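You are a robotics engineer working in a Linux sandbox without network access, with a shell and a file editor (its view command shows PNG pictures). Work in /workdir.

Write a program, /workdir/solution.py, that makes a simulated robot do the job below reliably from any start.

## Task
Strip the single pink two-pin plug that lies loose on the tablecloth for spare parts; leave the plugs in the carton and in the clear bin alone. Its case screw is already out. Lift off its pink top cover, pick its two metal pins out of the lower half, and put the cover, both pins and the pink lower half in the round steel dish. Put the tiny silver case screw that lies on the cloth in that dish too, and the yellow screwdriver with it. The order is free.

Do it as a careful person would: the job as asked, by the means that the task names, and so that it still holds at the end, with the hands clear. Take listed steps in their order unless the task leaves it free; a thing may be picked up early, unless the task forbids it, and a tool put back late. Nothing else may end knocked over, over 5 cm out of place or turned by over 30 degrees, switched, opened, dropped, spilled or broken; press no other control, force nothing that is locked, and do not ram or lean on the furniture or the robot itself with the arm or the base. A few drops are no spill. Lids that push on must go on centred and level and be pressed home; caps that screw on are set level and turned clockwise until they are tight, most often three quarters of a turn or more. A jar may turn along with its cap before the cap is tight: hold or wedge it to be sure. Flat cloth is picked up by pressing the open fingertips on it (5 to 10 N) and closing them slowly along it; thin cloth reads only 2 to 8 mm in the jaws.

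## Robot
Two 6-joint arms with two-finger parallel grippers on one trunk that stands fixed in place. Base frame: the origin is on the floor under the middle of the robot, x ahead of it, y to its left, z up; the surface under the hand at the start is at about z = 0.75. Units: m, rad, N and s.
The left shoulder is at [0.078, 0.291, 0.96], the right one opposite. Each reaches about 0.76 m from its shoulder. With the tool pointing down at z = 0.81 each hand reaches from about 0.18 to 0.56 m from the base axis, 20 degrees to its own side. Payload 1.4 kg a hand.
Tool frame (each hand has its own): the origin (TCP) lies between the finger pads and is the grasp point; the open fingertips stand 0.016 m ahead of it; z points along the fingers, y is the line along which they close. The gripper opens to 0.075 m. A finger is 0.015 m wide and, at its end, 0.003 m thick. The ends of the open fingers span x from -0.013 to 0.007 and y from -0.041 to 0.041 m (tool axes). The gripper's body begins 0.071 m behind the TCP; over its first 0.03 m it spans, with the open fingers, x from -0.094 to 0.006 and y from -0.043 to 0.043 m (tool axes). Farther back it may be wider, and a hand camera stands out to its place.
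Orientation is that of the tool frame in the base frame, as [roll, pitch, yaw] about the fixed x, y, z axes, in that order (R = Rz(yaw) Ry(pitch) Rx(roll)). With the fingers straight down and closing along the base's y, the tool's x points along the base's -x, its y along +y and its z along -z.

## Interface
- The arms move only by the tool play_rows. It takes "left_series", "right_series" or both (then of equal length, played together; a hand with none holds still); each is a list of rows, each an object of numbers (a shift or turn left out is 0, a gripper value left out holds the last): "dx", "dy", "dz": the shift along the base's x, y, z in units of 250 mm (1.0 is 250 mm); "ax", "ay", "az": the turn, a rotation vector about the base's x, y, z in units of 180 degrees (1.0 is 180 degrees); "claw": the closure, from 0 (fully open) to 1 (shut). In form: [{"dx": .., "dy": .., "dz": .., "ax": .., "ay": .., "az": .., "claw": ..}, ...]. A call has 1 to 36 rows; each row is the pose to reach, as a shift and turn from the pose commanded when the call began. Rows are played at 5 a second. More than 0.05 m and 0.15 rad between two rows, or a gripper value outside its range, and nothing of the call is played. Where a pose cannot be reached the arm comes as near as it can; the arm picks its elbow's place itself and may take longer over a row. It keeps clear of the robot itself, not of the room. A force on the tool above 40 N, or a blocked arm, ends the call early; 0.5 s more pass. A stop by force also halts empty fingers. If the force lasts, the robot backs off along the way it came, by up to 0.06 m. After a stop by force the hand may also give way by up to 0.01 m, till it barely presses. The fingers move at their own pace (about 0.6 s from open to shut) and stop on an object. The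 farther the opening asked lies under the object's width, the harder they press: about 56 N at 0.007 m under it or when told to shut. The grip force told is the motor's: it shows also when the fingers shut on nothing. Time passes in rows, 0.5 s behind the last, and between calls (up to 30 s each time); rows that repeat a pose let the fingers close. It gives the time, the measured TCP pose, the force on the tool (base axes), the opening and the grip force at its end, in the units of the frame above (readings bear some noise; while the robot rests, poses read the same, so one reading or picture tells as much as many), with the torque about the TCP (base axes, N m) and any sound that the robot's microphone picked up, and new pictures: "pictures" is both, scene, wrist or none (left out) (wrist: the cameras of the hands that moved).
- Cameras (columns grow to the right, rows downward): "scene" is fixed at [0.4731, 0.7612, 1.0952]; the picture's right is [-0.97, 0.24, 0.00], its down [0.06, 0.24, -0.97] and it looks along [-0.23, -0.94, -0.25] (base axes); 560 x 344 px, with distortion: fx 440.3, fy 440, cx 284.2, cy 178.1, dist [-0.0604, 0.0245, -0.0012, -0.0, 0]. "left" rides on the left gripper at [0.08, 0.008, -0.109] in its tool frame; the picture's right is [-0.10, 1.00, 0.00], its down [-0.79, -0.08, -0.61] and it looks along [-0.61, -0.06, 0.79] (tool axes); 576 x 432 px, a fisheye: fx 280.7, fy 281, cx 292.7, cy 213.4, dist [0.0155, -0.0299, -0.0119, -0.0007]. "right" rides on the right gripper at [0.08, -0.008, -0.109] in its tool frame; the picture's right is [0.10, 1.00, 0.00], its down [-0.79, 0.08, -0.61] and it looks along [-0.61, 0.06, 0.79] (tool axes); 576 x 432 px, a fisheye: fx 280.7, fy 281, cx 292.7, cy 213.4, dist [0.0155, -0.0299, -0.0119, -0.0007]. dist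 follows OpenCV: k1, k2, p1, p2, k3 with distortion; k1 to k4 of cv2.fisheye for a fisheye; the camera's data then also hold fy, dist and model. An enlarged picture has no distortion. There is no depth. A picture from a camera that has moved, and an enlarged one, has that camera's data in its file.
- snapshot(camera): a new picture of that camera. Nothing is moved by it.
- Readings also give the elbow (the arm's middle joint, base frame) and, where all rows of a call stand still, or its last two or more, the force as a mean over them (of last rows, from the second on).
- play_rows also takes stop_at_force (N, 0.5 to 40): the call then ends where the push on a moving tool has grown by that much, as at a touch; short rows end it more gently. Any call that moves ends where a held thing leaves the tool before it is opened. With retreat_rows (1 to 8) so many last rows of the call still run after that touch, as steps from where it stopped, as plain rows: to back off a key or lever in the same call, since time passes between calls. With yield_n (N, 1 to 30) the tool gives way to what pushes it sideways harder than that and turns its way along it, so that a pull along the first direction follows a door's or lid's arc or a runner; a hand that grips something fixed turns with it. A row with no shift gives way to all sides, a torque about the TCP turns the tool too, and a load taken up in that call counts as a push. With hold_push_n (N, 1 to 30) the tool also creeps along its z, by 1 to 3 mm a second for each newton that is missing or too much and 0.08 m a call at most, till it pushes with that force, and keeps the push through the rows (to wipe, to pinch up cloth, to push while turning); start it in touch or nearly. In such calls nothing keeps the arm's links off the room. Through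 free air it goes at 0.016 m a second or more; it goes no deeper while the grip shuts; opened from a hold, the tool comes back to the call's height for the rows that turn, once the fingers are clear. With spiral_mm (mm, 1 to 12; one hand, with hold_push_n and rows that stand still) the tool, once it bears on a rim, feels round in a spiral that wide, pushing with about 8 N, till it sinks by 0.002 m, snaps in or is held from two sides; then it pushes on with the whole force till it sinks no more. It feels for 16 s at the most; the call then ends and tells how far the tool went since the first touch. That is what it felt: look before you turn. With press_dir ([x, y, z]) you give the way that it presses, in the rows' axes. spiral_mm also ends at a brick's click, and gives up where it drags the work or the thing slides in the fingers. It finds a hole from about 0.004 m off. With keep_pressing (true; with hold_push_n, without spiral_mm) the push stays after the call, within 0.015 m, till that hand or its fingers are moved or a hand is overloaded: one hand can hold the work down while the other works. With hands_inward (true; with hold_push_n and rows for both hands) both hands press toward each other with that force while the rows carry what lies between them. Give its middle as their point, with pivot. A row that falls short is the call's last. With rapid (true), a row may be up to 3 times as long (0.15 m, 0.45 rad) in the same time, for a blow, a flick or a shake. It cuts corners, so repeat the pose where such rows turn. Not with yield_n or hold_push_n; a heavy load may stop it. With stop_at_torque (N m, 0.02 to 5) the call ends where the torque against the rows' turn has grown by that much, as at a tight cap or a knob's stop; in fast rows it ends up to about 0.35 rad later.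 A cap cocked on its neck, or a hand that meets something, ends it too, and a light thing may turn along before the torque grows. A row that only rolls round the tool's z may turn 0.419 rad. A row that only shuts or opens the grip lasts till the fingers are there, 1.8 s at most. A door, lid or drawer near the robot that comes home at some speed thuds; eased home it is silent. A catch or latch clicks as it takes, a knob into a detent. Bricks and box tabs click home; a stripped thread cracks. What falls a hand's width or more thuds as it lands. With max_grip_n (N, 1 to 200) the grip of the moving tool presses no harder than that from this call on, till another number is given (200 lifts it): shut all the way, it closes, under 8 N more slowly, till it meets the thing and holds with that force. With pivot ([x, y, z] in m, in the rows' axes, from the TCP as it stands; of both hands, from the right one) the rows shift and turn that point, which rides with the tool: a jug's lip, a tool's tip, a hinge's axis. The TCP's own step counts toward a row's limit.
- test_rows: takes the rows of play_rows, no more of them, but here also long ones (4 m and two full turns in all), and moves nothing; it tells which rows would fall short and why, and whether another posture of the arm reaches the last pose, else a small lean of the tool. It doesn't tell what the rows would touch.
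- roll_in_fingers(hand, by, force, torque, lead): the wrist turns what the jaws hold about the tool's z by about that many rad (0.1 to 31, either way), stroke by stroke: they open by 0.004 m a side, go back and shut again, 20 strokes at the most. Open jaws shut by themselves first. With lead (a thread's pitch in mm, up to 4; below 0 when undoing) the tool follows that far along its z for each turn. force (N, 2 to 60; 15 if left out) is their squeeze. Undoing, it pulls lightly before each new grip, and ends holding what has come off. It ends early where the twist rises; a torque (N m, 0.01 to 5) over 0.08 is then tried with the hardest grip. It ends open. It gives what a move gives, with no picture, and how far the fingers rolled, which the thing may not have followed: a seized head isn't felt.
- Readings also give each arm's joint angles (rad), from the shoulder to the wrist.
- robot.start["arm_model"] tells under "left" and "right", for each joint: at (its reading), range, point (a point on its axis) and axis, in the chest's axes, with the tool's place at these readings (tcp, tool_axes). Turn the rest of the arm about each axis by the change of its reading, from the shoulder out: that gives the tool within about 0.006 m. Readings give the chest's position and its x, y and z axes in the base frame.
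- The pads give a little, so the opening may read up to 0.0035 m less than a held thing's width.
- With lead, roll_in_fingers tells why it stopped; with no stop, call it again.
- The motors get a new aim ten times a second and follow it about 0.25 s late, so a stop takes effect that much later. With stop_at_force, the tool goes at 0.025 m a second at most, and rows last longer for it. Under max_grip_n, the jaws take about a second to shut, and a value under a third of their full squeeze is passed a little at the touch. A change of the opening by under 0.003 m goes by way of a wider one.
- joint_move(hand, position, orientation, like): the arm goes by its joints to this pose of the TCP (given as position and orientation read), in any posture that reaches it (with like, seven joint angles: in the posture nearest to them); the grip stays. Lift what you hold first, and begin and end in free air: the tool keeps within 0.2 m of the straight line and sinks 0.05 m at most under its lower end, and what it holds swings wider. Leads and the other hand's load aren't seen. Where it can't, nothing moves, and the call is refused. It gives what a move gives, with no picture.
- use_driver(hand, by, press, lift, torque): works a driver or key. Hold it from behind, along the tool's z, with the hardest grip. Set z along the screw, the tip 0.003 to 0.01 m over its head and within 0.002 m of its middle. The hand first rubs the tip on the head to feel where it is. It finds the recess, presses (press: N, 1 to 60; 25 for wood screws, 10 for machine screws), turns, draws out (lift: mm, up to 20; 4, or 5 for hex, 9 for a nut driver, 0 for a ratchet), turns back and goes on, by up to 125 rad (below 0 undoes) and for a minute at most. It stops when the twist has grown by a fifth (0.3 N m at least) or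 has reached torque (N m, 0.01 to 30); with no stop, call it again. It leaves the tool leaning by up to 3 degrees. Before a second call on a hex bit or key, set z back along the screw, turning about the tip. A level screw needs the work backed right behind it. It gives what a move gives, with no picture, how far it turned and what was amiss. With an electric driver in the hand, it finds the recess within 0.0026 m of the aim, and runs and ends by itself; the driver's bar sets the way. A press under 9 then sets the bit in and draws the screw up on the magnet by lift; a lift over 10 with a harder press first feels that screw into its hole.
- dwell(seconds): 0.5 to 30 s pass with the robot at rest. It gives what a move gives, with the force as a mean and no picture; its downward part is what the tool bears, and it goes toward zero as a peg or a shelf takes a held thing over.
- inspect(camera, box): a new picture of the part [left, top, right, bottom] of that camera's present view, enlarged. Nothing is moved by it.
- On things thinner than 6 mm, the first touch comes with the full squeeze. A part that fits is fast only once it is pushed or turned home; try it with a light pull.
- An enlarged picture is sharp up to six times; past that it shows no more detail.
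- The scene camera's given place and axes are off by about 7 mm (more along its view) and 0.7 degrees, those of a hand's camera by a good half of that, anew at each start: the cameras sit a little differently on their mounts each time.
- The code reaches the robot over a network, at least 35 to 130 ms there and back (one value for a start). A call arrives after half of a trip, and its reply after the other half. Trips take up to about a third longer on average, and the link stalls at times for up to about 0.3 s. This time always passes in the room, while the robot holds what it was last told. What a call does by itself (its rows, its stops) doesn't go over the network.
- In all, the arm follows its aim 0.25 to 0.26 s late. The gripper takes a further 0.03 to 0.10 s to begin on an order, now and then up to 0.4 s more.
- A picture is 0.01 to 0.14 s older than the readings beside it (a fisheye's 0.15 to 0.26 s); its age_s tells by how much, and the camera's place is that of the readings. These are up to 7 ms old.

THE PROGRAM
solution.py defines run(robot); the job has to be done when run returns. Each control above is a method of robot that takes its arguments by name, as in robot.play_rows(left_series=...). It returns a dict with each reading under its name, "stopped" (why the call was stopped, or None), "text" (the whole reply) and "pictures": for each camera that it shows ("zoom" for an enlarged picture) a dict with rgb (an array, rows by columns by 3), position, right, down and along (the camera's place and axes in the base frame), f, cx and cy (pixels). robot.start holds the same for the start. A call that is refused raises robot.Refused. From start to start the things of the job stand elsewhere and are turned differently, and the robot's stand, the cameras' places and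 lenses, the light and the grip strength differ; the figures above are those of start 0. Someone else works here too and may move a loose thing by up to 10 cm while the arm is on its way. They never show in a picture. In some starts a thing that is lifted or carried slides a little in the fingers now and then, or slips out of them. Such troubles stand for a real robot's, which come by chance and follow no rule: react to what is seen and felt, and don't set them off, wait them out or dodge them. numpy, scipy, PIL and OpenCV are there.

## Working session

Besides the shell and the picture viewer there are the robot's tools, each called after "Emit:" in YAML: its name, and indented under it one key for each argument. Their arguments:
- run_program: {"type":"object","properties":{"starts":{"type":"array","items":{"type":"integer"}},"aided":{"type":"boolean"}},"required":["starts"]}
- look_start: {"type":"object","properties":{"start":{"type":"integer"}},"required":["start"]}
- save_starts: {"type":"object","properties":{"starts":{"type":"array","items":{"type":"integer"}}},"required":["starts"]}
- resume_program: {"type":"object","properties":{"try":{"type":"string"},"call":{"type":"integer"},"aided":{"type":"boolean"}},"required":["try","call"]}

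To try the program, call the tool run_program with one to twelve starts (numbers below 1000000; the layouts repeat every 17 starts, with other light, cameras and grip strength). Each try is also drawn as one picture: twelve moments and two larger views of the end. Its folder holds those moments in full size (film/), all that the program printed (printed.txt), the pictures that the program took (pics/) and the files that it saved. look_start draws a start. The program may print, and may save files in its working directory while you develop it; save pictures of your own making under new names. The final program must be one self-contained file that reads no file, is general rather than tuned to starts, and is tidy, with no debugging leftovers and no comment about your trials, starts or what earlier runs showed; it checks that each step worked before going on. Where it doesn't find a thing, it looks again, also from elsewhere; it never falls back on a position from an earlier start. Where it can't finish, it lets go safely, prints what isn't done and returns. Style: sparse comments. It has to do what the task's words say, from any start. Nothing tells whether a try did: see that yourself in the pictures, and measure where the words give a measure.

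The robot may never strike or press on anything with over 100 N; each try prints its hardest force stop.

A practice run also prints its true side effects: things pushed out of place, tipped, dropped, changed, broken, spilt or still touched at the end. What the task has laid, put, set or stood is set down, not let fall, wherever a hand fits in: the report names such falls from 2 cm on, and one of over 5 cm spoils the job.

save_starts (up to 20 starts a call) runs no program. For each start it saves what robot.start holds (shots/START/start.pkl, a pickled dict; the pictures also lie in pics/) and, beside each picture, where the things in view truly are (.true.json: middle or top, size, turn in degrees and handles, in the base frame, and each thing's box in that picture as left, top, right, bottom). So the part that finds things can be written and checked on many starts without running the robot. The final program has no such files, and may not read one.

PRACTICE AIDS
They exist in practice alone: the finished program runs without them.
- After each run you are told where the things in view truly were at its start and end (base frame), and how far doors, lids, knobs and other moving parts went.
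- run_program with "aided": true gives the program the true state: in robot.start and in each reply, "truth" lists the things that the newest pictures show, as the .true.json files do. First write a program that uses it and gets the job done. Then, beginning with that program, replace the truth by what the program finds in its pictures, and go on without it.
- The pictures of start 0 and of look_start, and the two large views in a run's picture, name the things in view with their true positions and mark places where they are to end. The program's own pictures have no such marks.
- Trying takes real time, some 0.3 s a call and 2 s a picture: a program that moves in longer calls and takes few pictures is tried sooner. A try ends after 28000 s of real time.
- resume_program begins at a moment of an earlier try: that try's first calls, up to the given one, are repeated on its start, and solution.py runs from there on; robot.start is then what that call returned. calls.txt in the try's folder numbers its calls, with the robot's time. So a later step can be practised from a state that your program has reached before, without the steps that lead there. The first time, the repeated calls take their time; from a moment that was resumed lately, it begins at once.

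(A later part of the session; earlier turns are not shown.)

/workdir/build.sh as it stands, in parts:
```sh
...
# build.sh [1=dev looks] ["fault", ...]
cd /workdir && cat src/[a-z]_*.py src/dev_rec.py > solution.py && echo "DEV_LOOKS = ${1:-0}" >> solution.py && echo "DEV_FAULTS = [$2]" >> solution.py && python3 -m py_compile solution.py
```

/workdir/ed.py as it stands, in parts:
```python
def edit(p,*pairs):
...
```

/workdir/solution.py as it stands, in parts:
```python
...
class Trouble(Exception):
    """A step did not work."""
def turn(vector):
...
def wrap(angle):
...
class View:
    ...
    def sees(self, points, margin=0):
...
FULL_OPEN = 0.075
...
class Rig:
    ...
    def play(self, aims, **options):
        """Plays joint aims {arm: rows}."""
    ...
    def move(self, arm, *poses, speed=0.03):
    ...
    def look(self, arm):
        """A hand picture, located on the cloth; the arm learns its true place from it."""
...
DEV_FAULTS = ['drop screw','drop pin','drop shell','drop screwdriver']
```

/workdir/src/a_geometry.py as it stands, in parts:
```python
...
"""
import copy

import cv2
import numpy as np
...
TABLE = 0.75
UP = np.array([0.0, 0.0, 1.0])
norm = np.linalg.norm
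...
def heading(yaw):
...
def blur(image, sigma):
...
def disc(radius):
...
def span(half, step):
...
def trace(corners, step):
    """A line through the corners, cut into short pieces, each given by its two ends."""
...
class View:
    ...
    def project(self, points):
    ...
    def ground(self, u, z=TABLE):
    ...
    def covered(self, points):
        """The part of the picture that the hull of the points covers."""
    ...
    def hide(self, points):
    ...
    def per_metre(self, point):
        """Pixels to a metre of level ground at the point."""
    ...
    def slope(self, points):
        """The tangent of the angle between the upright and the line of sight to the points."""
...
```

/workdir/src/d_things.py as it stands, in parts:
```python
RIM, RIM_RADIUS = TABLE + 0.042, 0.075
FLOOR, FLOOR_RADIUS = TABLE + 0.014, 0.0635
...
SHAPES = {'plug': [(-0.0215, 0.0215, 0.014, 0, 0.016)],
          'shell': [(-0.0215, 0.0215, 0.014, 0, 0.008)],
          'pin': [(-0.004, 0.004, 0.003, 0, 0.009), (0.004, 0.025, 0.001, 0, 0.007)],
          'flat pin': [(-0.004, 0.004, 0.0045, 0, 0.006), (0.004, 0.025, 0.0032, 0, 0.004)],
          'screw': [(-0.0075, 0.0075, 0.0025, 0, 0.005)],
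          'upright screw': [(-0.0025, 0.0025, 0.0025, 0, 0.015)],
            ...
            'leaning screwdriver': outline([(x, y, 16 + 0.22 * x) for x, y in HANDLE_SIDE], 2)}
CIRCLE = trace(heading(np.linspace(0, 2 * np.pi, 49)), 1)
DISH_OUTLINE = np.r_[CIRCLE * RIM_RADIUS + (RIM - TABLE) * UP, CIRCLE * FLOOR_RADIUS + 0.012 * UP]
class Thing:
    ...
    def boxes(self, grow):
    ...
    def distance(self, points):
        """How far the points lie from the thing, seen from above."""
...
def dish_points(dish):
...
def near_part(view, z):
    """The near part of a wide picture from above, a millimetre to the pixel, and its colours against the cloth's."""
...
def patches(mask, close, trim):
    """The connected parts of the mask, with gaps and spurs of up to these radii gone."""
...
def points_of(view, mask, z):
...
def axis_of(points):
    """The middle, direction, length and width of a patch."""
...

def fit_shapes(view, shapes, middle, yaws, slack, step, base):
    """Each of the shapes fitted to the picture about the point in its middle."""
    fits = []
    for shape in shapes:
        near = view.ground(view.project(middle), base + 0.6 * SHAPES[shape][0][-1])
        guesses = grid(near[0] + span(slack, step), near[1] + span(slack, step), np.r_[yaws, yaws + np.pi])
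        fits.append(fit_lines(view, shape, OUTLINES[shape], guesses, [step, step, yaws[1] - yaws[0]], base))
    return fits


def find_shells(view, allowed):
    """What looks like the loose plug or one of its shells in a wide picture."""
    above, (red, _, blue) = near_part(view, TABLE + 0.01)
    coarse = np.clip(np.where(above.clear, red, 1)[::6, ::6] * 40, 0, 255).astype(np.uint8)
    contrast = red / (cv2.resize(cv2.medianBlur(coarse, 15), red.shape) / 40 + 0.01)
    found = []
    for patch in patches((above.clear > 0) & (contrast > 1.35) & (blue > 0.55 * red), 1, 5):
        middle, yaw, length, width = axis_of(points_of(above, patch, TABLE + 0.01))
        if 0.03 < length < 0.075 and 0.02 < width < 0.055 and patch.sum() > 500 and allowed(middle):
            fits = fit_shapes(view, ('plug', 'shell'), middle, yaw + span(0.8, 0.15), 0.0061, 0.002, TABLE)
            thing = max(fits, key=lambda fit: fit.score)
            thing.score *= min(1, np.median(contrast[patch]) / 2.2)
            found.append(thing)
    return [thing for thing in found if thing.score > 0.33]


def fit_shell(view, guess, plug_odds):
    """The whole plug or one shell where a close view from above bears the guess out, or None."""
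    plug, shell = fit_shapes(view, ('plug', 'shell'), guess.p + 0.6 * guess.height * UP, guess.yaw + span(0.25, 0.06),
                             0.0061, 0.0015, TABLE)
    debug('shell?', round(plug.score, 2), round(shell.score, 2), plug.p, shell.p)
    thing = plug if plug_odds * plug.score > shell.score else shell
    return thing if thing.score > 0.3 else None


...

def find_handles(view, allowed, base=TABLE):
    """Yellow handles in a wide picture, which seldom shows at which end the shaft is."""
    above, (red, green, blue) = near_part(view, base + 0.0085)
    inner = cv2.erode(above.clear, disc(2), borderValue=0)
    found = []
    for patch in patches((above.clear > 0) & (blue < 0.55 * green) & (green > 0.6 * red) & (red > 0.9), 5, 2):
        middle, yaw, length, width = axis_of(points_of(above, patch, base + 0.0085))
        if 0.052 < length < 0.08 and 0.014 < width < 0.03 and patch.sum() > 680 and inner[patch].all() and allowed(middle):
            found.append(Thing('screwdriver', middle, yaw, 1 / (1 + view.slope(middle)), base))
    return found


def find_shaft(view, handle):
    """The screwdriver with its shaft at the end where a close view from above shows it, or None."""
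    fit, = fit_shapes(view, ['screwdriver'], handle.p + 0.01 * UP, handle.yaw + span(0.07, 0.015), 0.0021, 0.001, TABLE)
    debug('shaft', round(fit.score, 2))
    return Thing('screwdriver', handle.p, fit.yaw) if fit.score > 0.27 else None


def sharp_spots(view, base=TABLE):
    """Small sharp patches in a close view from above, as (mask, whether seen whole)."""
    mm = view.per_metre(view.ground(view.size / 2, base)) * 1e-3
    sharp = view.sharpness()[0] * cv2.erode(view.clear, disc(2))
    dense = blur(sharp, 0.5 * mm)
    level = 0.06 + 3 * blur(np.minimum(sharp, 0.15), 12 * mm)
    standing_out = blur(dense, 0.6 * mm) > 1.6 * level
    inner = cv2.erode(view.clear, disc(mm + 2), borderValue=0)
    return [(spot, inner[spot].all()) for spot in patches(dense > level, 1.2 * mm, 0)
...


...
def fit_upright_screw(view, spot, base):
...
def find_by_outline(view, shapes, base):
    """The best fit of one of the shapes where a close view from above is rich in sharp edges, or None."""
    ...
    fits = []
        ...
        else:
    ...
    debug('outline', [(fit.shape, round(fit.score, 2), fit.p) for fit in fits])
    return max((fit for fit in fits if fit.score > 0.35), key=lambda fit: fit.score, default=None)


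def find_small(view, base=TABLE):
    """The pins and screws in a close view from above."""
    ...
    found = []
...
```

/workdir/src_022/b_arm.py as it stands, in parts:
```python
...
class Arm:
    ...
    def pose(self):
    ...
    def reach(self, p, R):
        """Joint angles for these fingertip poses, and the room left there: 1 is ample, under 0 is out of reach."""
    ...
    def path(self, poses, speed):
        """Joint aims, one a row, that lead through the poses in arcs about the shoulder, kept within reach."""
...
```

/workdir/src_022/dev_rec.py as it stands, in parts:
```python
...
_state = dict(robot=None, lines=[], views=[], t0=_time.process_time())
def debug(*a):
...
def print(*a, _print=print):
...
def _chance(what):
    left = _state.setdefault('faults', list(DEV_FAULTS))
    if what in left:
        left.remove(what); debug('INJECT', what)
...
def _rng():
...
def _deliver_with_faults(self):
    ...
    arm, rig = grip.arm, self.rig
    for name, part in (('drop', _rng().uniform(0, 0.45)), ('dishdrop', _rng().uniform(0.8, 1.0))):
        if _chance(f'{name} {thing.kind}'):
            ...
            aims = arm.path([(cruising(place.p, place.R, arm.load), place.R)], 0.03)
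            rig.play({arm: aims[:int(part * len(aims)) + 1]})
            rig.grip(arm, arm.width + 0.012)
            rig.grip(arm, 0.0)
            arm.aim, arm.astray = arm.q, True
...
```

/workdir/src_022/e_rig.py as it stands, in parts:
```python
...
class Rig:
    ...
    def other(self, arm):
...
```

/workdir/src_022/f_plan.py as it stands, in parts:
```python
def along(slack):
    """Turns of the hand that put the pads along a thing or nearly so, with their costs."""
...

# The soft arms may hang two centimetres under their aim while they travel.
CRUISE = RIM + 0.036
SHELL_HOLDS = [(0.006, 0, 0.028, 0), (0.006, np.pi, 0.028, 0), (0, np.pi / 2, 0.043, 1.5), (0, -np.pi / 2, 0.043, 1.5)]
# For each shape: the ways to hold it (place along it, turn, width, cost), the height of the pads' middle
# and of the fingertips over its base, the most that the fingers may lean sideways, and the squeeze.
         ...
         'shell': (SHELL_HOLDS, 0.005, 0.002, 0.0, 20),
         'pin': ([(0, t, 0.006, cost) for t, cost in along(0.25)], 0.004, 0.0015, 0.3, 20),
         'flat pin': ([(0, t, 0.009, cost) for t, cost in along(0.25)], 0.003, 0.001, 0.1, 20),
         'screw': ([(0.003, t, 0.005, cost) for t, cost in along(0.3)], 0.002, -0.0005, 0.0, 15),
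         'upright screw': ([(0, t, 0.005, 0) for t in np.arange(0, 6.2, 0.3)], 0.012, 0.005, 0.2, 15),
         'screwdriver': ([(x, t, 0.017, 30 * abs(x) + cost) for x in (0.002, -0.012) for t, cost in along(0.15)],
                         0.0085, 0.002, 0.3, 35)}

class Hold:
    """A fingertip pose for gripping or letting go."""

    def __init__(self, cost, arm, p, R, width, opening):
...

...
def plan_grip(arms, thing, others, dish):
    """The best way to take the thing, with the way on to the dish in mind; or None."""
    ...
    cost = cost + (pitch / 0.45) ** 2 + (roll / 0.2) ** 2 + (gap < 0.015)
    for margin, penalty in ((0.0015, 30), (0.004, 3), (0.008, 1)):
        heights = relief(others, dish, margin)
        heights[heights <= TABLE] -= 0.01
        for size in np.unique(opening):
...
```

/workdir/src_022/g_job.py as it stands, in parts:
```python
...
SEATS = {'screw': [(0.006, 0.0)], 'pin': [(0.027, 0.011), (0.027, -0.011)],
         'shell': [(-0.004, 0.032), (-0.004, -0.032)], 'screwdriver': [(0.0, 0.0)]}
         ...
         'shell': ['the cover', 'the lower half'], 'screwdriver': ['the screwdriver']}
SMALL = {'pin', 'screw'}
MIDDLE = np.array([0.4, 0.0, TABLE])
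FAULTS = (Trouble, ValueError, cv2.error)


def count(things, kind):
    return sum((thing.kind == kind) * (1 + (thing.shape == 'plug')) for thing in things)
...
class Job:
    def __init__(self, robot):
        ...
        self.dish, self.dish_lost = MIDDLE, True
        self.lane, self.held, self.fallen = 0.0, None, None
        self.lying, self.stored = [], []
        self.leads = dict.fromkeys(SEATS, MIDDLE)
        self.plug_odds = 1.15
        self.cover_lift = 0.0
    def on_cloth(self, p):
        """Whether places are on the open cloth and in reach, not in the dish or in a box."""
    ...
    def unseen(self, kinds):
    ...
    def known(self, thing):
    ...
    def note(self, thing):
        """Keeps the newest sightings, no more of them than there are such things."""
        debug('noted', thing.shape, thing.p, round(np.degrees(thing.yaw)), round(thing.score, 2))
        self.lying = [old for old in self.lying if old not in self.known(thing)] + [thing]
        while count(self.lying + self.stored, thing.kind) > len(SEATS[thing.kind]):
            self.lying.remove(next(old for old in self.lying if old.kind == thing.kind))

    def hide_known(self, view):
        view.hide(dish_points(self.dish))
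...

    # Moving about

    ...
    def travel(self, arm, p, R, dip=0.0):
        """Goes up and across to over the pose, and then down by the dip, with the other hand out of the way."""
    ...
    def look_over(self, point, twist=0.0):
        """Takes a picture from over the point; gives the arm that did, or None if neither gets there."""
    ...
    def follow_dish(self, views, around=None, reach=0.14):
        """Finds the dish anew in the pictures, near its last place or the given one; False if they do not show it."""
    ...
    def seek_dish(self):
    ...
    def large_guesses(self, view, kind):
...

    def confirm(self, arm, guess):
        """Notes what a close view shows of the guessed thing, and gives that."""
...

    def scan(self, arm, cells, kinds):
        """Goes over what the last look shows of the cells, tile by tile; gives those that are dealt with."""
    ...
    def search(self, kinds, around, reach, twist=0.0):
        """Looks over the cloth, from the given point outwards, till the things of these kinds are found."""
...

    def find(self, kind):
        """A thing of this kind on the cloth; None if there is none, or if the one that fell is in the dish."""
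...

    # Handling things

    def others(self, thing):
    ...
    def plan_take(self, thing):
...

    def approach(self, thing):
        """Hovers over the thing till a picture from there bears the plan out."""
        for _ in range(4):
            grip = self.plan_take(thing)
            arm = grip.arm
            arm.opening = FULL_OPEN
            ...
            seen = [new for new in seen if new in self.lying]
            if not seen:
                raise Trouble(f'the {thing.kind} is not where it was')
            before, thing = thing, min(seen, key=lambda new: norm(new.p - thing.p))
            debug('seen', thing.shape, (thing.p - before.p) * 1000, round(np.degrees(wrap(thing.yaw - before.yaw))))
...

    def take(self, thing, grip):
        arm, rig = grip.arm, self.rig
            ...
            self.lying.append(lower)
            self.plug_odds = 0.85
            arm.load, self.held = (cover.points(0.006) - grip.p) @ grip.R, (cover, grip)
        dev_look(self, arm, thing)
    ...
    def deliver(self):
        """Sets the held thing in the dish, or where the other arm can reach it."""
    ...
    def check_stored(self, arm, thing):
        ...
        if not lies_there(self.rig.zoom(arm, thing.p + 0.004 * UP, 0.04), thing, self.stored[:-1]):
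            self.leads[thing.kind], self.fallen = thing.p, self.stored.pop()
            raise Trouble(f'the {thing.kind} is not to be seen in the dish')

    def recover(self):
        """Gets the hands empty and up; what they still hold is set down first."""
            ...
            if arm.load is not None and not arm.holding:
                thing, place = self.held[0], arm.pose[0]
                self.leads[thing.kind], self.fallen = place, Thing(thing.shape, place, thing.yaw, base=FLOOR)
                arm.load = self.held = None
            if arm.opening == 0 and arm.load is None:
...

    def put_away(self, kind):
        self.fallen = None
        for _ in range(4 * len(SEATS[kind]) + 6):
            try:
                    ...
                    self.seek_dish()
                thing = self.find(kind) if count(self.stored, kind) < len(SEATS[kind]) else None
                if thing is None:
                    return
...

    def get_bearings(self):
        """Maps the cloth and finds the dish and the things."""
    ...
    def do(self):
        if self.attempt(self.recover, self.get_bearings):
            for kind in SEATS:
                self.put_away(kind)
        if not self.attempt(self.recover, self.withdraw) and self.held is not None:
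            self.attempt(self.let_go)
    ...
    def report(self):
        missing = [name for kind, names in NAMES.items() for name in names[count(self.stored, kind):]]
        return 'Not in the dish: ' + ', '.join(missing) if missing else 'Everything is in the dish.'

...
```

```bash
cd /workdir && cat > /tmp/e.py <<'E'
import sys; sys.path.insert(0,'/workdir')
from ed import edit
edit('d_things.py',
("""CIRCLE = trace(""","""LEAST_SCORE = {'screw': 0.4, 'pin': 0.3, 'shell': 0.3, 'screwdriver': 0.22}
CIRCLE = trace("""),
("""    return max((fit for fit in fits if fit.score > 0.35), key=lambda fit: fit.score, default=None)""",
"""    return best_fit(fits)"""),
("""def find_shells(view, allowed):""",'''def best_fit(fits):
    """The best of the fits, or None if it is a poor one."""
    return max((fit for fit in fits if fit.score > LEAST_SCORE[fit.kind]), key=lambda fit: fit.score, default=None)


def find_shells(view, allowed):'''),
("""    thing = plug if plug_odds * plug.score > shell.score else shell
    return thing if thing.score > 0.3 else None""","""    return best_fit([plug if plug_odds * plug.score > shell.score else shell])"""),
(("def find_small(view, base=TABLE):",""),
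'''def find_small(view):
    """The pins and screws on the cloth in a close view from above."""
    rgb = blur(view.rgb.astype(np.float32), 1.5) + 4
    red, green, blue = np.moveaxis(rgb / np.median(rgb[view.clear > 0], 0), -1, 0)
    brassy = (blue < 0.62 * red) & (green > 0.6 * red) & (blue < 0.8 * green)
    mm = view.per_metre(view.ground(view.size / 2)) * 1e-3
    for patch in patches(brassy, mm, mm):
        brassy &= ~patch | (np.ptp(np.argwhere(patch), axis=0).max() < 25 * mm)
    groups = []
    for spot, whole in sharp_spots(view):
        filled = cv2.morphologyEx(spot.astype(np.uint8), cv2.MORPH_CLOSE, disc(3 * mm)) > 0
        blocks = [block for block in patches(filled & brassy, mm, 1.8 * mm) if 28 < block.sum() / mm ** 2 < 150]
        middle, yaw, length, width = axis_of(points_of(view, spot, TABLE + 0.004))
        groups += [fit_shapes(view, ('pin', 'flat pin'), points_of(view, block, TABLE + 0.005).mean(0),
                              np.arange(0, np.pi, 0.05), 0.0017, 0.0008) for block in blocks]
        if whole and not blocks and length < 0.03 and width < 0.011:
            groups.append([fit_upright_screw(view, spot, TABLE),
                           *fit_shapes(view, ['screw'], middle, yaw + span(0.21, 0.1), 0.0031, 0.0006)])
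    debug('small?', [([(fit.shape, round(fit.score, 2)) for fit in fits], fits[0].p) for fits in groups])
    return [best_fit(fits) for fits in groups if best_fit(fits)]


'''),
("""def fit_shapes(view, shapes, middle, yaws, slack, step, base):
    \"\"\"Each of the shapes fitted to the picture about the point in its middle.\"\"\"""",
"""def fit_shapes(view, shapes, middle, yaws, slack, step):
    \"\"\"Each of the shapes, on the cloth, fitted to the picture about the point in its middle.\"\"\""""),
("view.ground(view.project(middle), base + 0.6 * SHAPES[shape][0][-1])","view.ground(view.project(middle), TABLE + 0.6 * SHAPES[shape][0][-1])"),
("[step, step, yaws[1] - yaws[0]], base))","[step, step, yaws[1] - yaws[0]], TABLE))"),
("0.0061, 0.002, TABLE)","0.0061, 0.002)"),
("0.0061, 0.0015, TABLE)","0.0061, 0.0015)"),
("0.0021, 0.001, TABLE)","0.0021, 0.001)"),
("def find_handles(view, allowed, base=TABLE):","def find_handles(view, allowed):"),
("near_part(view, base + 0.0085)","near_part(view, TABLE + 0.0085)"),
("points_of(above, patch, base + 0.0085)","points_of(above, patch, TABLE + 0.0085)"),
("1 / (1 + view.slope(middle)), base))","1 / (1 + view.slope(middle))))"),
("def sharp_spots(view, base=TABLE):","def sharp_spots(view):"),
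("""    mm = view.per_metre(view.ground(view.size / 2, base)) * 1e-3
    sharp = view""","""    mm = view.per_metre(view.ground(view.size / 2)) * 1e-3
    sharp = view"""),
)
edit('f_plan.py',
("""# The soft arms may hang""",'''def across(place, width, cost):
    return [(place, side * np.pi / 2, width, cost) for side in (1, -1)]


# The soft arms may hang'''),
("(0, np.pi / 2, 0.043, 1.5), (0, -np.pi / 2, 0.043, 1.5)]","*across(0, 0.043, 1.5)]\nHANDLE_HOLDS = [(x, t, 0.017, 30 * abs(x) + cost) for x in (0.002, -0.012) for t, cost in along(0.15)]"),
("for t, cost in along(0.25)], 0.004,","for t, cost in along(0.25)] + across(0.0105, 0.029, 12), 0.004,"),
("for t, cost in along(0.25)], 0.003,","for t, cost in along(0.25)] + across(0.0105, 0.029, 12), 0.003,"),
("for t, cost in along(0.3)], 0.002,","for t, cost in along(0.3)] + across(0, 0.015, 12), 0.002,"),
(("         'screwdriver': ([(x, t","\n\nclass Hold"),
"""         'screwdriver': (HANDLE_HOLDS, 0.0085, 0.002, 0.3, 35),
         'leaning screwdriver': (HANDLE_HOLDS, 0.016, 0.007, 0.2, 35)}
"""),
("heights[heights <= TABLE] -= 0.01","heights[heights < thing.p[2] + 0.0001] -= 0.01"),
)
edit('g_job.py',
("""SMALL = {'pin', 'screw'}
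""","""SMALL = {'pin', 'screw'}
IN_DISH = {'screw': ['upright screw', 'screw'], 'pin': ['pin', 'flat pin'], 'shell': ['shell'],
           'screwdriver': ['leaning screwdriver']}
# Later rounds are for what was not found before: the kinds, and how far to search for them.
ROUNDS = [(['screw', 'pin', 'shell'], 0.3), (list(SEATS), 0.8), (list(SEATS), 0.3)]
"""),
("""        self.lane, self.held, self.fallen = 0.0, None, None
        self.lying, self.stored = [], []
        self.leads = dict.fromkeys(SEATS, MIDDLE)
""","""        self.lane, self.held, self.fell = 0.0, None, False
        self.lying, self.stored, self.unconfirmed, self.plugs = [], [], [], []
        self.leads = dict.fromkeys(SEATS, MIDDLE)
        self.twists = itertools.cycle((0.0, 1.0, -1.0))
"""),
("""        self.lying = [old for old in self.lying if old not in self.known(thing)] + [thing]
""","""        self.lying = [old for old in self.lying if old not in self.known(thing)] + [thing]
        self.plugs += [thing] * (thing.shape == 'plug')
"""),
(("    def hide_known(self, view):","    # Moving about"),
'''    def hide_known(self, view, base=TABLE):
        """Leaves only the free part of the cloth, or of the dish's floor, to be looked at."""
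        if base == TABLE:
            view.hide(dish_points(self.dish))
        else:
            for radius, z in ((FLOOR_RADIUS - 0.002, FLOOR), (RIM_RADIUS - 0.006, RIM)):
                view.clear &= view.covered(self.dish + radius * CIRCLE[:, 0] + (z - TABLE) * UP)
        for thing in self.stored + [thing for thing in self.lying if thing.kind not in SMALL]:
            for points in thing.boxes(0.003):
                view.hide(points)
        return view

    def is_nut(self, thing):
        """The plug's nut lies under it and looks much like the screw."""
        return thing.kind == 'screw' and any(norm(thing.p - plug.p) < 0.014 for plug in self.plugs)

'''),
(("    def confirm(self, arm, guess):","    def scan("),
'''    def close_view(self, arm, guess):
        """What enlarged pictures show at the guessed thing's place; None stands for nothing."""
        base = guess.p[2]

        def zoom(half, along=0.0):
            return self.rig.zoom(arm, guess.p + along * heading(guess.yaw) + 0.5 * guess.height * UP, half)

        if base == FLOOR:
            return [find_by_outline(self.hide_known(zoom(0.045), base), IN_DISH[guess.kind], base)]
        if guess.kind in SMALL:
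            return find_small(self.hide_known(zoom(0.04)))
        if guess.kind == 'shell':
            apart = any(other.shape == 'shell' and norm(other.p - guess.p) > 0.015 for other in self.lying + self.stored)
            return [fit_shell(zoom(0.045), guess, 0 if apart else self.plug_odds)]
        level = next(filter(None, (find_shaft(zoom(0.04, end), guess) for end in (0.06, -0.06))), None)
        if level is None and guess.distance(self.dish) < 0.15:
            return [find_by_outline(self.hide_known(zoom(0.045)), IN_DISH[guess.kind], base)]
        return [level]

    def confirm(self, arm, guess):
        """Notes what a close view shows of the guessed thing, and gives that."""
        seen = [thing for thing in filter(None, self.close_view(arm, guess))
                if thing.p[2] == FLOOR or (self.on_cloth(thing.p) and not self.is_nut(thing))]
        for thing in seen:
            self.note(thing)
        return seen

    def note_large(self, arm):
        """Takes in the large things that the last look shows in new places."""
        for kind in ('shell', 'screwdriver'):
            if count(self.stored, kind) < len(SEATS[kind]):
                for guess in self.large_guesses(self.hide_known(arm.wide), kind):
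                    if not self.known(guess) and arm.wide.slope(guess.p) < 1.2:
                        self.confirm(arm, guess)

'''),
(("    def find(self, kind):","    # Handling things"),
'''    def search_dish(self, kind):
        """Looks in the dish for a thing that was not set down there; one that has just fallen is to be taken again."""
        for twist in (0.0, 1.3, -1.3):
            arm = self.look_over(self.dish, twist)
            if arm is not None and self.follow_dish([arm.wide]):
                view = self.hide_known(self.rig.zoom(arm, self.dish + (FLOOR - TABLE) * UP, 0.07), FLOOR)
                thing = find_by_outline(view, IN_DISH[kind], FLOOR)
                if thing is not None:
                    grip = plan_grip(self.rig.arms, thing, self.others(thing), self.dish)
                    (self.lying if self.fell and grip and grip.cost < CLASH else self.stored).append(thing)
                    return

    def find(self, kind, reach):
        """A thing of this kind that is still to be put in the dish; None if none is found within the reach."""
        def lacking():
            return self.unseen([kind]) and not count(self.lying, kind)

        lead = self.leads[kind]
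        for radius in (0.13, reach, reach):
            if lacking():
                self.search([kind], lead, radius, 0.0 if radius < reach else next(self.twists))
            if lacking() and radius < reach and norm((lead - self.dish)[:2]) < RIM_RADIUS + 0.07:
                self.search_dish(kind)
        self.fell = False
        return next((thing for thing in self.lying[::-1] if thing.kind == kind), None)

'''),
("""        for _ in range(4):
            grip = self.plan_take(thing)
""","""        if any(norm(thing.p - old.p) < 0.005 for old in self.unconfirmed):
            return thing, self.plan_take(thing)
        for _ in range(4):
            grip = self.plan_take(thing)
"""),
('''"""Hovers over the thing till a picture from there bears the plan out."""''',
 '''"""Hovers over the thing till a picture bears the plan out, unless it has proved to be hidden from there."""'''),
("""            if not seen:
                raise""","""            if not seen:
                self.unconfirmed.append(thing)
                raise"""),
("""            self.plug_odds = 0.85
""",""),
("""            self.leads[thing.kind], self.fallen = thing.p, self.stored.pop()
""","""            self.leads[thing.kind] = self.stored.pop().p
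"""),
("""                thing, place = self.held[0], arm.pose[0]
                self.leads[thing.kind], self.fallen = place, Thing(thing.shape, place, thing.yaw, base=FLOOR)
""","""                self.leads[self.held[0].kind], self.fell = arm.pose[0], True
"""),
("""    def put_away(self, kind):
        self.fallen = None
        for _ in range(4 * len(SEATS[kind]) + 6):""","""    def put_away(self, kind, reach):
        for _ in range(3 * len(SEATS[kind]) + 3):"""),
("thing = self.find(kind) if count(self.stored, kind) < len(SEATS[kind]) else None","thing = self.find(kind, reach)"),
("            self.find(kind)\n","            self.find(kind, 0.8)\n"),
("""            for kind in SEATS:
                self.put_away(kind)
""","""            for kinds, reach in ROUNDS:
                for kind in kinds:
                    self.put_away(kind, reach)
"""),
("'Not in the dish: '","'Not seen in the dish: '"),
)
edit('a_geometry.py',("import copy\n","import copy\nimport itertools\n"))
edit('f_plan.py',("((0.0015, 30), (0.004","((0.0015, CLASH), (0.004"),("CRUISE = RIM + 0.036\n","CRUISE = RIM + 0.036\nCLASH = 30\n"))
E
python3 /tmp/e.py && ./build.sh && grep -n "fallen\|base=" src/*.py && cat dry.py | head -60
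```

```text
src/d_things.py:36:    def __init__(self, shape, p, yaw, score=1.0, base=TABLE):
src/d_things.py:56:        return Thing(self.shape, p + change @ (self.p - grip.p), np.arctan2(axis[1], axis[0]), base=base)
src/g_job.py:58:    def hide_known(self, view, base=TABLE):
src/g_job.py:202:        """Looks in the dish for a thing that was not set down there; one that has just fallen is to be taken again."""
src/g_job.py:297:            lower, cover = (Thing('shell', thing.p, thing.yaw, base=TABLE + z) for z in (0, 0.008))
"""plan-only walk through the job on the true layouts"""
import sys,pickle,cv2,numpy as np,glob
from ds import *
from pv import files_by_call
G=code()
def start_of(run,d):
    r=dict(d['log'][0][2]); F=files_by_call(run)
    r['pictures']={c:dict(p,rgb=cv2.imread(f)[:,:,::-1].copy()) for (c,p),f in zip(r['pictures'].items(),F[0])}
    return r
class R: pass
ims=[]
for run in RUNS[int(sys.argv[1])::2]:
    d=pickle.load(open(run+'/log.pkl','rb')); T=truth_at(run,d,0); robot=R(); robot.start=start_of(run,d)
    job=G['Job'](robot); job.lying=true_things(G,T); job.dish=np.r_[[t for t in T if 'dish' in t['name']][0]['p'][:2],0.75]
    job.choose_lane(); out=[]; im=np.full((300,300,3),255,np.uint8); cv2.circle(im,(150,150),127,(0,0,0)); cv2.circle(im,(150,150),80,(200,200,200))
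    for kind in G['SEATS']:
        while G['count'](job.lying,kind):
            t=[t for t in job.lying if t.kind==kind][-1]; grip=job.plan_take(t); job.lying.remove(t)
            if t.shape=='plug': job.lying.append(G['Thing']('shell',t.p,t.yaw)); t=G['Thing']('shell',t.p,t.yaw,base=0.758)
            place=job.plan_into_dish(t,grip)
            if place is None: out.append(kind[:6]+' RELAY'); continue
            left=t.carried(grip,place.p,place.R,0.764); job.stored.append(left)
            out.append(f"{grip.arm.name[0]}{grip.cost:.0f}+{place.cost:.0f}"+(f" fall {LOG[-1][1][-1]} off lane {np.degrees(G['wrap'](left.yaw-job.lane)):.0f} {LOG[-1][1][2]}" if kind=='screwdriver' else ''))
            for b in left.boxes(0):
                u=((b-job.dish)@G['turn'](job.lane*G['UP']))[:,:2]*2000+150; cv2.polylines(im,[cv2.convexHull(np.int32(u))],True,(255,0,0))
    n=int(run.split('start')[1])%17; print(n,' '.join(out),flush=True); cv2.putText(im,str(n),(3,14),0,0.5,(0,0,255)); cv2.imwrite(f'/tmp/dry{n:02}.png',im)
```

```bash
cd /workdir && cat > /tmp/e.py <<'E'
import sys; sys.path.insert(0,'/workdir')
from ed import edit
edit('d_things.py',
("""        return Thing(self.shape, p + change""","""        shape = self.shape if self.kind != 'screwdriver' else 'leaning screwdriver' if base == FLOOR else 'screwdriver'
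        return Thing(shape, p + change"""))
edit('g_job.py',
("self.unconfirmed, self.plugs = ","self.failed, self.plugs = "),
(("    def is_nut(self, thing):","    # Moving about"),
'''    def plausible(self, thing):
        """False off the cloth, where tries keep failing, and for the screw-like nut from under the plug."""
        nut = thing.kind == 'screw' and any(norm(thing.p - plug.p) < 0.014 for plug in self.plugs)
        failures = sum(norm(thing.p - old.p) < 0.005 for old in self.failed)
        return (thing.p[2] == FLOOR or self.on_cloth(thing.p)) and failures < 3 and not nut

'''),
("""        seen = [thing for thing in filter(None, self.close_view(arm, guess))
                if thing.p[2] == FLOOR or (self.on_cloth(thing.p) and not self.is_nut(thing))]
""","""        seen = [thing for thing in self.close_view(arm, guess) if thing is not None and self.plausible(thing)]
"""),
(("    def approach(self, thing):","    def take("),
'''    def see_again(self, arm, thing):
        """The thing as the last look shows it, or as it shows from other sides if it is hidden in that."""
        self.lying.remove(thing)
        self.leads[thing.kind] = thing.p
        for twist in (0.0, 1.3, -1.3, None):
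            self.follow_dish([arm.wide])
            self.note_large(arm)
            seen = self.known(thing) or [new for new in self.confirm(arm, thing) if new.kind == thing.kind]
            seen = [new for new in seen if new in self.lying]
            if seen:
                return min(seen, key=lambda new: norm(new.p - thing.p))
            if twist is None or self.hide_known(arm.wide, thing.p[2]).sees(thing.boxes(0.003)[0]).all():
                raise Trouble(f'the {thing.kind} is not where it was')
            arm = self.look_over(thing.p, twist) or arm

    def approach(self, thing):
        """Hovers over the thing till a picture bears the plan out."""
        for _ in range(4):
            grip = self.plan_take(thing)
            grip.arm.opening = FULL_OPEN
            self.travel(grip.arm, grip.p, grip.R)
            self.rig.look(grip.arm)
            before, thing = thing, self.see_again(grip.arm, thing)
            debug('seen', thing.shape, (thing.p - before.p) * 1000, round(np.degrees(wrap(thing.yaw - before.yaw))))
            if norm(thing.p - before.p) < 0.015:
                return thing, self.plan_take(thing)
        raise Trouble(f'there is no steady view of the {thing.kind}')

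'''),
(("    def put_away(self, kind, reach):","    def get_bearings"),
'''    def put_away(self, kind, reach):
        self.failed = []
        for _ in range(3 * len(SEATS[kind]) + 3):
            thing = None
            try:
                self.recover()
                if self.dish_lost:
                    self.seek_dish()
                thing = self.find(kind, reach)
                if thing is None:
                    return
                self.take(*self.approach(thing))
                self.deliver()
            except FAULTS as fault:
                print(fault)
                self.failed += [thing] * (thing is not None)

'''))
edit('dev_rec.py',
("""    for name, part in (('drop', _rng().uniform(0, 0.45)), ('dishdrop', _rng().uniform(0.8, 1.0))):""",
"""    for name, part in (('lift', 0), ('drop', _rng().uniform(0, 0.45)), ('neardrop', _rng().uniform(0.5, 0.8)), ('dishdrop', _rng().uniform(0.85, 1.0))):"""),
("""            rig.play({arm: aims[:int(part * len(aims)) + 1]})
            rig.grip(arm, arm.width + 0.012)
""","""            k = int(part * len(aims)) + 1
            rig.play({arm: aims[:k] if part else [arm.aim] * 2})
            if _chance(f'tumble {thing.kind}'):
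                p, R = arm.pose
                rig.move(arm, (p, R @ turn([0.0, 0.5, 0.0] if thing.kind == 'screw' else [0.5, 0, 0])))
            rig.grip(arm, arm.width + 0.012)
"""),
("""    left = _state.setdefault('faults', list(DEV_FAULTS))
""","""    left = _state.setdefault('faults', list(DEV_FAULTS))
"""))
E
python3 /tmp/e.py && ./build.sh 0 "'lift shell','dishdrop pin','dishdrop screw','dishdrop screwdriver'" && sed -n '/def find(self/,/Handling/p' src/g_job.py && python3 -m pyflakes solution.py 2>&1 | head
```

```text
    def find(self, kind, reach):
        """A thing of this kind that is still to be put in the dish; None if none is found within the reach."""
        def lacking():
            return self.unseen([kind]) and not count(self.lying, kind)

        lead = self.leads[kind]
        for radius in (0.13, reach, reach):
            if lacking():
                self.search([kind], lead, radius, 0.0 if radius < reach else next(self.twists))
            if lacking() and radius < reach and norm((lead - self.dish)[:2]) < RIM_RADIUS + 0.07:
                self.search_dish(kind)
        self.fell = False
        return next((thing for thing in self.lying[::-1] if thing.kind == kind), None)

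    # Handling things
python3.13: No module named pyflakes
```

Emit:
run_program:
  starts: [1710,2408,3412,4501,5607,6713]
  aided: true

```text
start 1710: the program did not end by itself; ended at 883 s after 563 calls; force stops 0; side effects: boxed plug is still touched; boxed plug screw was dropped, not set down; plug pin was let fall 4 cm into its place; case screw was let fall 5 cm into its place; picture: runs/023_start1710/film.png
truly, at the start (base frame, m): plug cover middle [0.488, -0.05, 0.762], turned -90.0 degrees; parts dish top [0.388, -0.222, 0.764], turned -56.0 degrees; plug pin middle [0.439, -0.045, 0.754], turned -160.0 degrees; plug pin middle [0.376, -0.062, 0.754], turned -129.0 degrees; upper-row plug middle [0.488, -0.05, 0.754], turned -90.0 degrees; yellow screwdriver middle [0.583, 0.181, 0.759], turned -4.0 degrees; steel parts dish middle [0.388, -0.222, 0.771], turned -56.0 degrees
truly, at the end (base frame, m): plug cover middle [0.406, -0.191, 0.768], turned -120.0 degrees; parts dish top [0.388, -0.222, 0.764], turned -56.0 degrees; plug pin middle [0.399, -0.23, 0.766], turned 31.0 degrees; plug pin middle [0.403, -0.246, 0.766], turned -158.0 degrees; upper-row plug middle [0.48, -0.055, 0.824], turned -90.0 degrees; case screw middle [0.393, -0.226, 0.771], turned 50.0 degrees; yellow screwdriver middle [0.583, 0.181, 0.759], turned -4.0 degrees; hex nut middle [0.484, -0.053, 0.751], turned -90.0 degrees; stripped lead end middle [0.657, -0.054, 0.753], turned -75.0 degrees; terminal screw middle [0.406, -0.222, 0.767], turned to 0.0 degrees (shut 720.0, open 0.0); steel parts dish middle [0.388, -0.222, 0.771], turned -56.0 degrees; terminal screw middle [0.394, -0.254, 0.767], turned to -0.0 degrees (shut 720.0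, open 0.0); socket box middle [0.7, -0.242, 0.769], turned -62.0 degrees; previous channel key middle [0.583, 0.407, 0.772], slid to -0.0 (shut 0.0, open 0.001); remote control middle [0.579, 0.42, 0.761], turned -92.0 degrees; volume down key middle [0.584, 0.433, 0.772], slid to -0.0 (shut 0.0, open 0.001)
truly, parts that move: terminal screw turns from 720 (shut) to 0 (open) degrees: 0 at the start, 0 to 0 on the way, 0 at the end; terminal screw turns from 720 (shut) to 0 (open) degrees: 0 at the start, 0 to 0 on the way, 0 at the end; terminal screw turns from 720 (shut) to 0 (open) degrees: 0 at the start, 0 to 0 on the way, 0 at the end; wide carton flap turns from 0 (shut) to 120 (open) degrees: 214 at the start, 214 to 214 on the way, 214 at the end; carton lock tab turns from 0 (shut) to 120 (open) degrees: 165 at the start, 165 to 165 on the way, 165 at the end; volume down key slides from 0 (shut) to 1 (open) mm: -0 at the start, -0 to -0 on the way, -0 at the end; previous channel key slides from 0 (shut) to 1 (open) mm: -0 at the start, -0 to -0 on the way, -0 at the end; next channel key slides from 0 (shut) to 1 (open) mm: -0 at the start, -0 to -0 on the way, -0 at the end
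[c70] injected slip
[c512] the shell is not where it was

start 2408: the program ran to its end; ended at 6651 s after 2740 calls; force stops 0; side effects: boxed plug pin a was dropped, not set down; plug pin was let fall 7 cm into its place; picture: runs/023_start2408/film.png
truly, at the start (base frame, m): plug cover middle [0.424, 0.05, 0.762], turned -90.0 degrees; parts dish top [0.354, -0.19, 0.764], turned 128.0 degrees; plug pin middle [0.515, 0.124, 0.754], turned 47.0 degrees; plug pin middle [0.473, 0.019, 0.754], turned 101.0 degrees; upper-row plug middle [0.424, 0.05, 0.754], turned -90.0 degrees; yellow screwdriver middle [0.608, 0.169, 0.759], turned -4.0 degrees; steel parts dish middle [0.354, -0.19, 0.771], turned 128.0 degrees
truly, at the end (base frame, m): plug cover middle [0.382, -0.163, 0.77], turned -110.0 degrees; parts dish top [0.354, -0.19, 0.764], turned 128.0 degrees; plug pin middle [0.368, -0.217, 0.768], turned 86.0 degrees; upper-row plug middle [0.328, -0.214, 0.768], turned -133.0 degrees; case screw middle [0.353, -0.201, 0.766], turned -59.0 degrees; yellow screwdriver middle [0.375, -0.119, 0.795], turned 62.0 degrees; steel parts dish middle [0.354, -0.19, 0.771], turned 128.0 degrees; remote control middle [0.629, 0.52, 0.761], turned -92.0 degrees
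truly, parts that move: terminal screw turns from 720 (shut) to 0 (open) degrees: 0 at the start, 0 to 0 on the way, 0 at the end; carton lock tab turns from 0 (shut) to 120 (open) degrees: 165 at the start, 165 to 165 on the way, 165 at the end; wide carton flap turns from 0 (shut) to 120 (open) degrees: 214 at the start, 214 to 214 on the way, 214 at the end; narrow carton flap turns from 0 (shut) to 120 (open) degrees: 103 at the start, 103 to 103 on the way, 103 at the end; terminal screw turns from 720 (shut) to 0 (open) degrees: 0 at the start, 0 to 0 on the way, 0 at the end; terminal screw turns from 720 (shut) to 0 (open) degrees: 0 at the start, 0 to 0 on the way, 0 at the end; previous channel key slides from 0 (shut) to 1 (open) mm: -0 at the start, -0 to -0 on the way, -0 at the end; next channel key slides from 0 (shut) to 1 (open) mm: -0 at the start, -0 to -0 on the way, -0 at the end
[c69] injected slip
[c801] the pin is not where it was
[c2083] injected slip
[c2183] the pin is not where it was
[c2740] Not seen in the dish: a second pin

start 3412: the simulator could not run this start; take another

start 4501: the simulator could not run this start; take another

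start 5607: the simulator could not run this start; take another

start 6713: the program did not end by itself; ended at 4309 s after 1854 calls; force stops 0; side effects: boxed plug pin a was dropped, not set down; plug pin was let fall 6 cm into its place; picture: runs/023_start6713/film.png
truly, at the start (base frame, m): plug cover middle [0.449, -0.04, 0.762], turned -90.0 degrees; parts dish top [0.418, -0.382, 0.764], turned -22.0 degrees; plug pin middle [0.384, 0.072, 0.754], turned 127.0 degrees; plug pin middle [0.453, -0.082, 0.754], turned 91.0 degrees; upper-row plug middle [0.449, -0.04, 0.754], turned -90.0 degrees; yellow screwdriver middle [0.446, 0.121, 0.759], turned 83.0 degrees; steel parts dish middle [0.418, -0.382, 0.771], turned -22.0 degrees; remote control middle [0.579, 0.47, 0.761], turned -92.0 degrees; socket box middle [0.7, -0.192, 0.769], turned -62.0 degrees
truly, at the end (base frame, m): plug cover middle [0.439, -0.357, 0.768], turned -133.0 degrees; parts dish top [0.418, -0.382, 0.764], turned -22.0 degrees; plug pin middle [0.431, -0.417, 0.766], turned -158.0 degrees; upper-row plug middle [0.389, -0.401, 0.768], turned -137.0 degrees; yellow screwdriver middle [0.446, 0.121, 0.759], turned 83.0 degrees; volume down key middle [0.584, 0.483, 0.772], slid to -0.0 (shut 0.0, open 0.001); volume up key middle [0.597, 0.483, 0.772], slid to -0.0 (shut 0.0, open 0.001); previous channel key middle [0.583, 0.457, 0.772], slid to -0.0 (shut 0.0, open 0.001); remote control middle [0.579, 0.47, 0.761], turned -92.0 degrees; next channel key middle [0.596, 0.457, 0.772], slid to -0.0 (shut 0.0, open 0.001); remote power key middle [0.66, 0.477, 0.772], slid to -0.0 (shut 0.0, open 0.001); steel parts dish middle [0.418, -0.382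, 0.771], turned -22.0 degrees; test lamp lead middle [0.612, 0.489, 0.634]; wide carton flap middle [0.801, 0.301, 0.841], turned to 214.0 degrees (shut 0.0, open 120.0); new pink plug middle [0.831, 0.271, 0.803], turned -58.0 degrees
truly, parts that move: wide carton flap turns from 0 (shut) to 120 (open) degrees: 214 at the start, 214 to 214 on the way, 214 at the end; previous channel key slides from 0 (shut) to 1 (open) mm: -0 at the start, -0 to -0 on the way, -0 at the end; next channel key slides from 0 (shut) to 1 (open) mm: -0 at the start, -0 to -0 on the way, -0 at the end; volume down key slides from 0 (shut) to 1 (open) mm: -0 at the start, -0 to -0 on the way, -0 at the end; volume up key slides from 0 (shut) to 1 (open) mm: -0 at the start, -0 to -0 on the way, -0 at the end; terminal screw turns from 720 (shut) to 0 (open) degrees: 0 at the start, 0 to 1 on the way, 0 at the end; carton lock tab turns from 0 (shut) to 120 (open) degrees: 165 at the start, 165 to 165 on the way, 165 at the end; terminal screw turns from 720 (shut) to 0 (open) degrees: 0 at the start, 0 to 0 on the way, 0 at the end
[c77] injected slip
[c912] the pin is not where it was
  return _methods._mean(a, axis=axis, dtype=dtype,
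  ret = um.true_divide(
[c1722] the arm fell short
```

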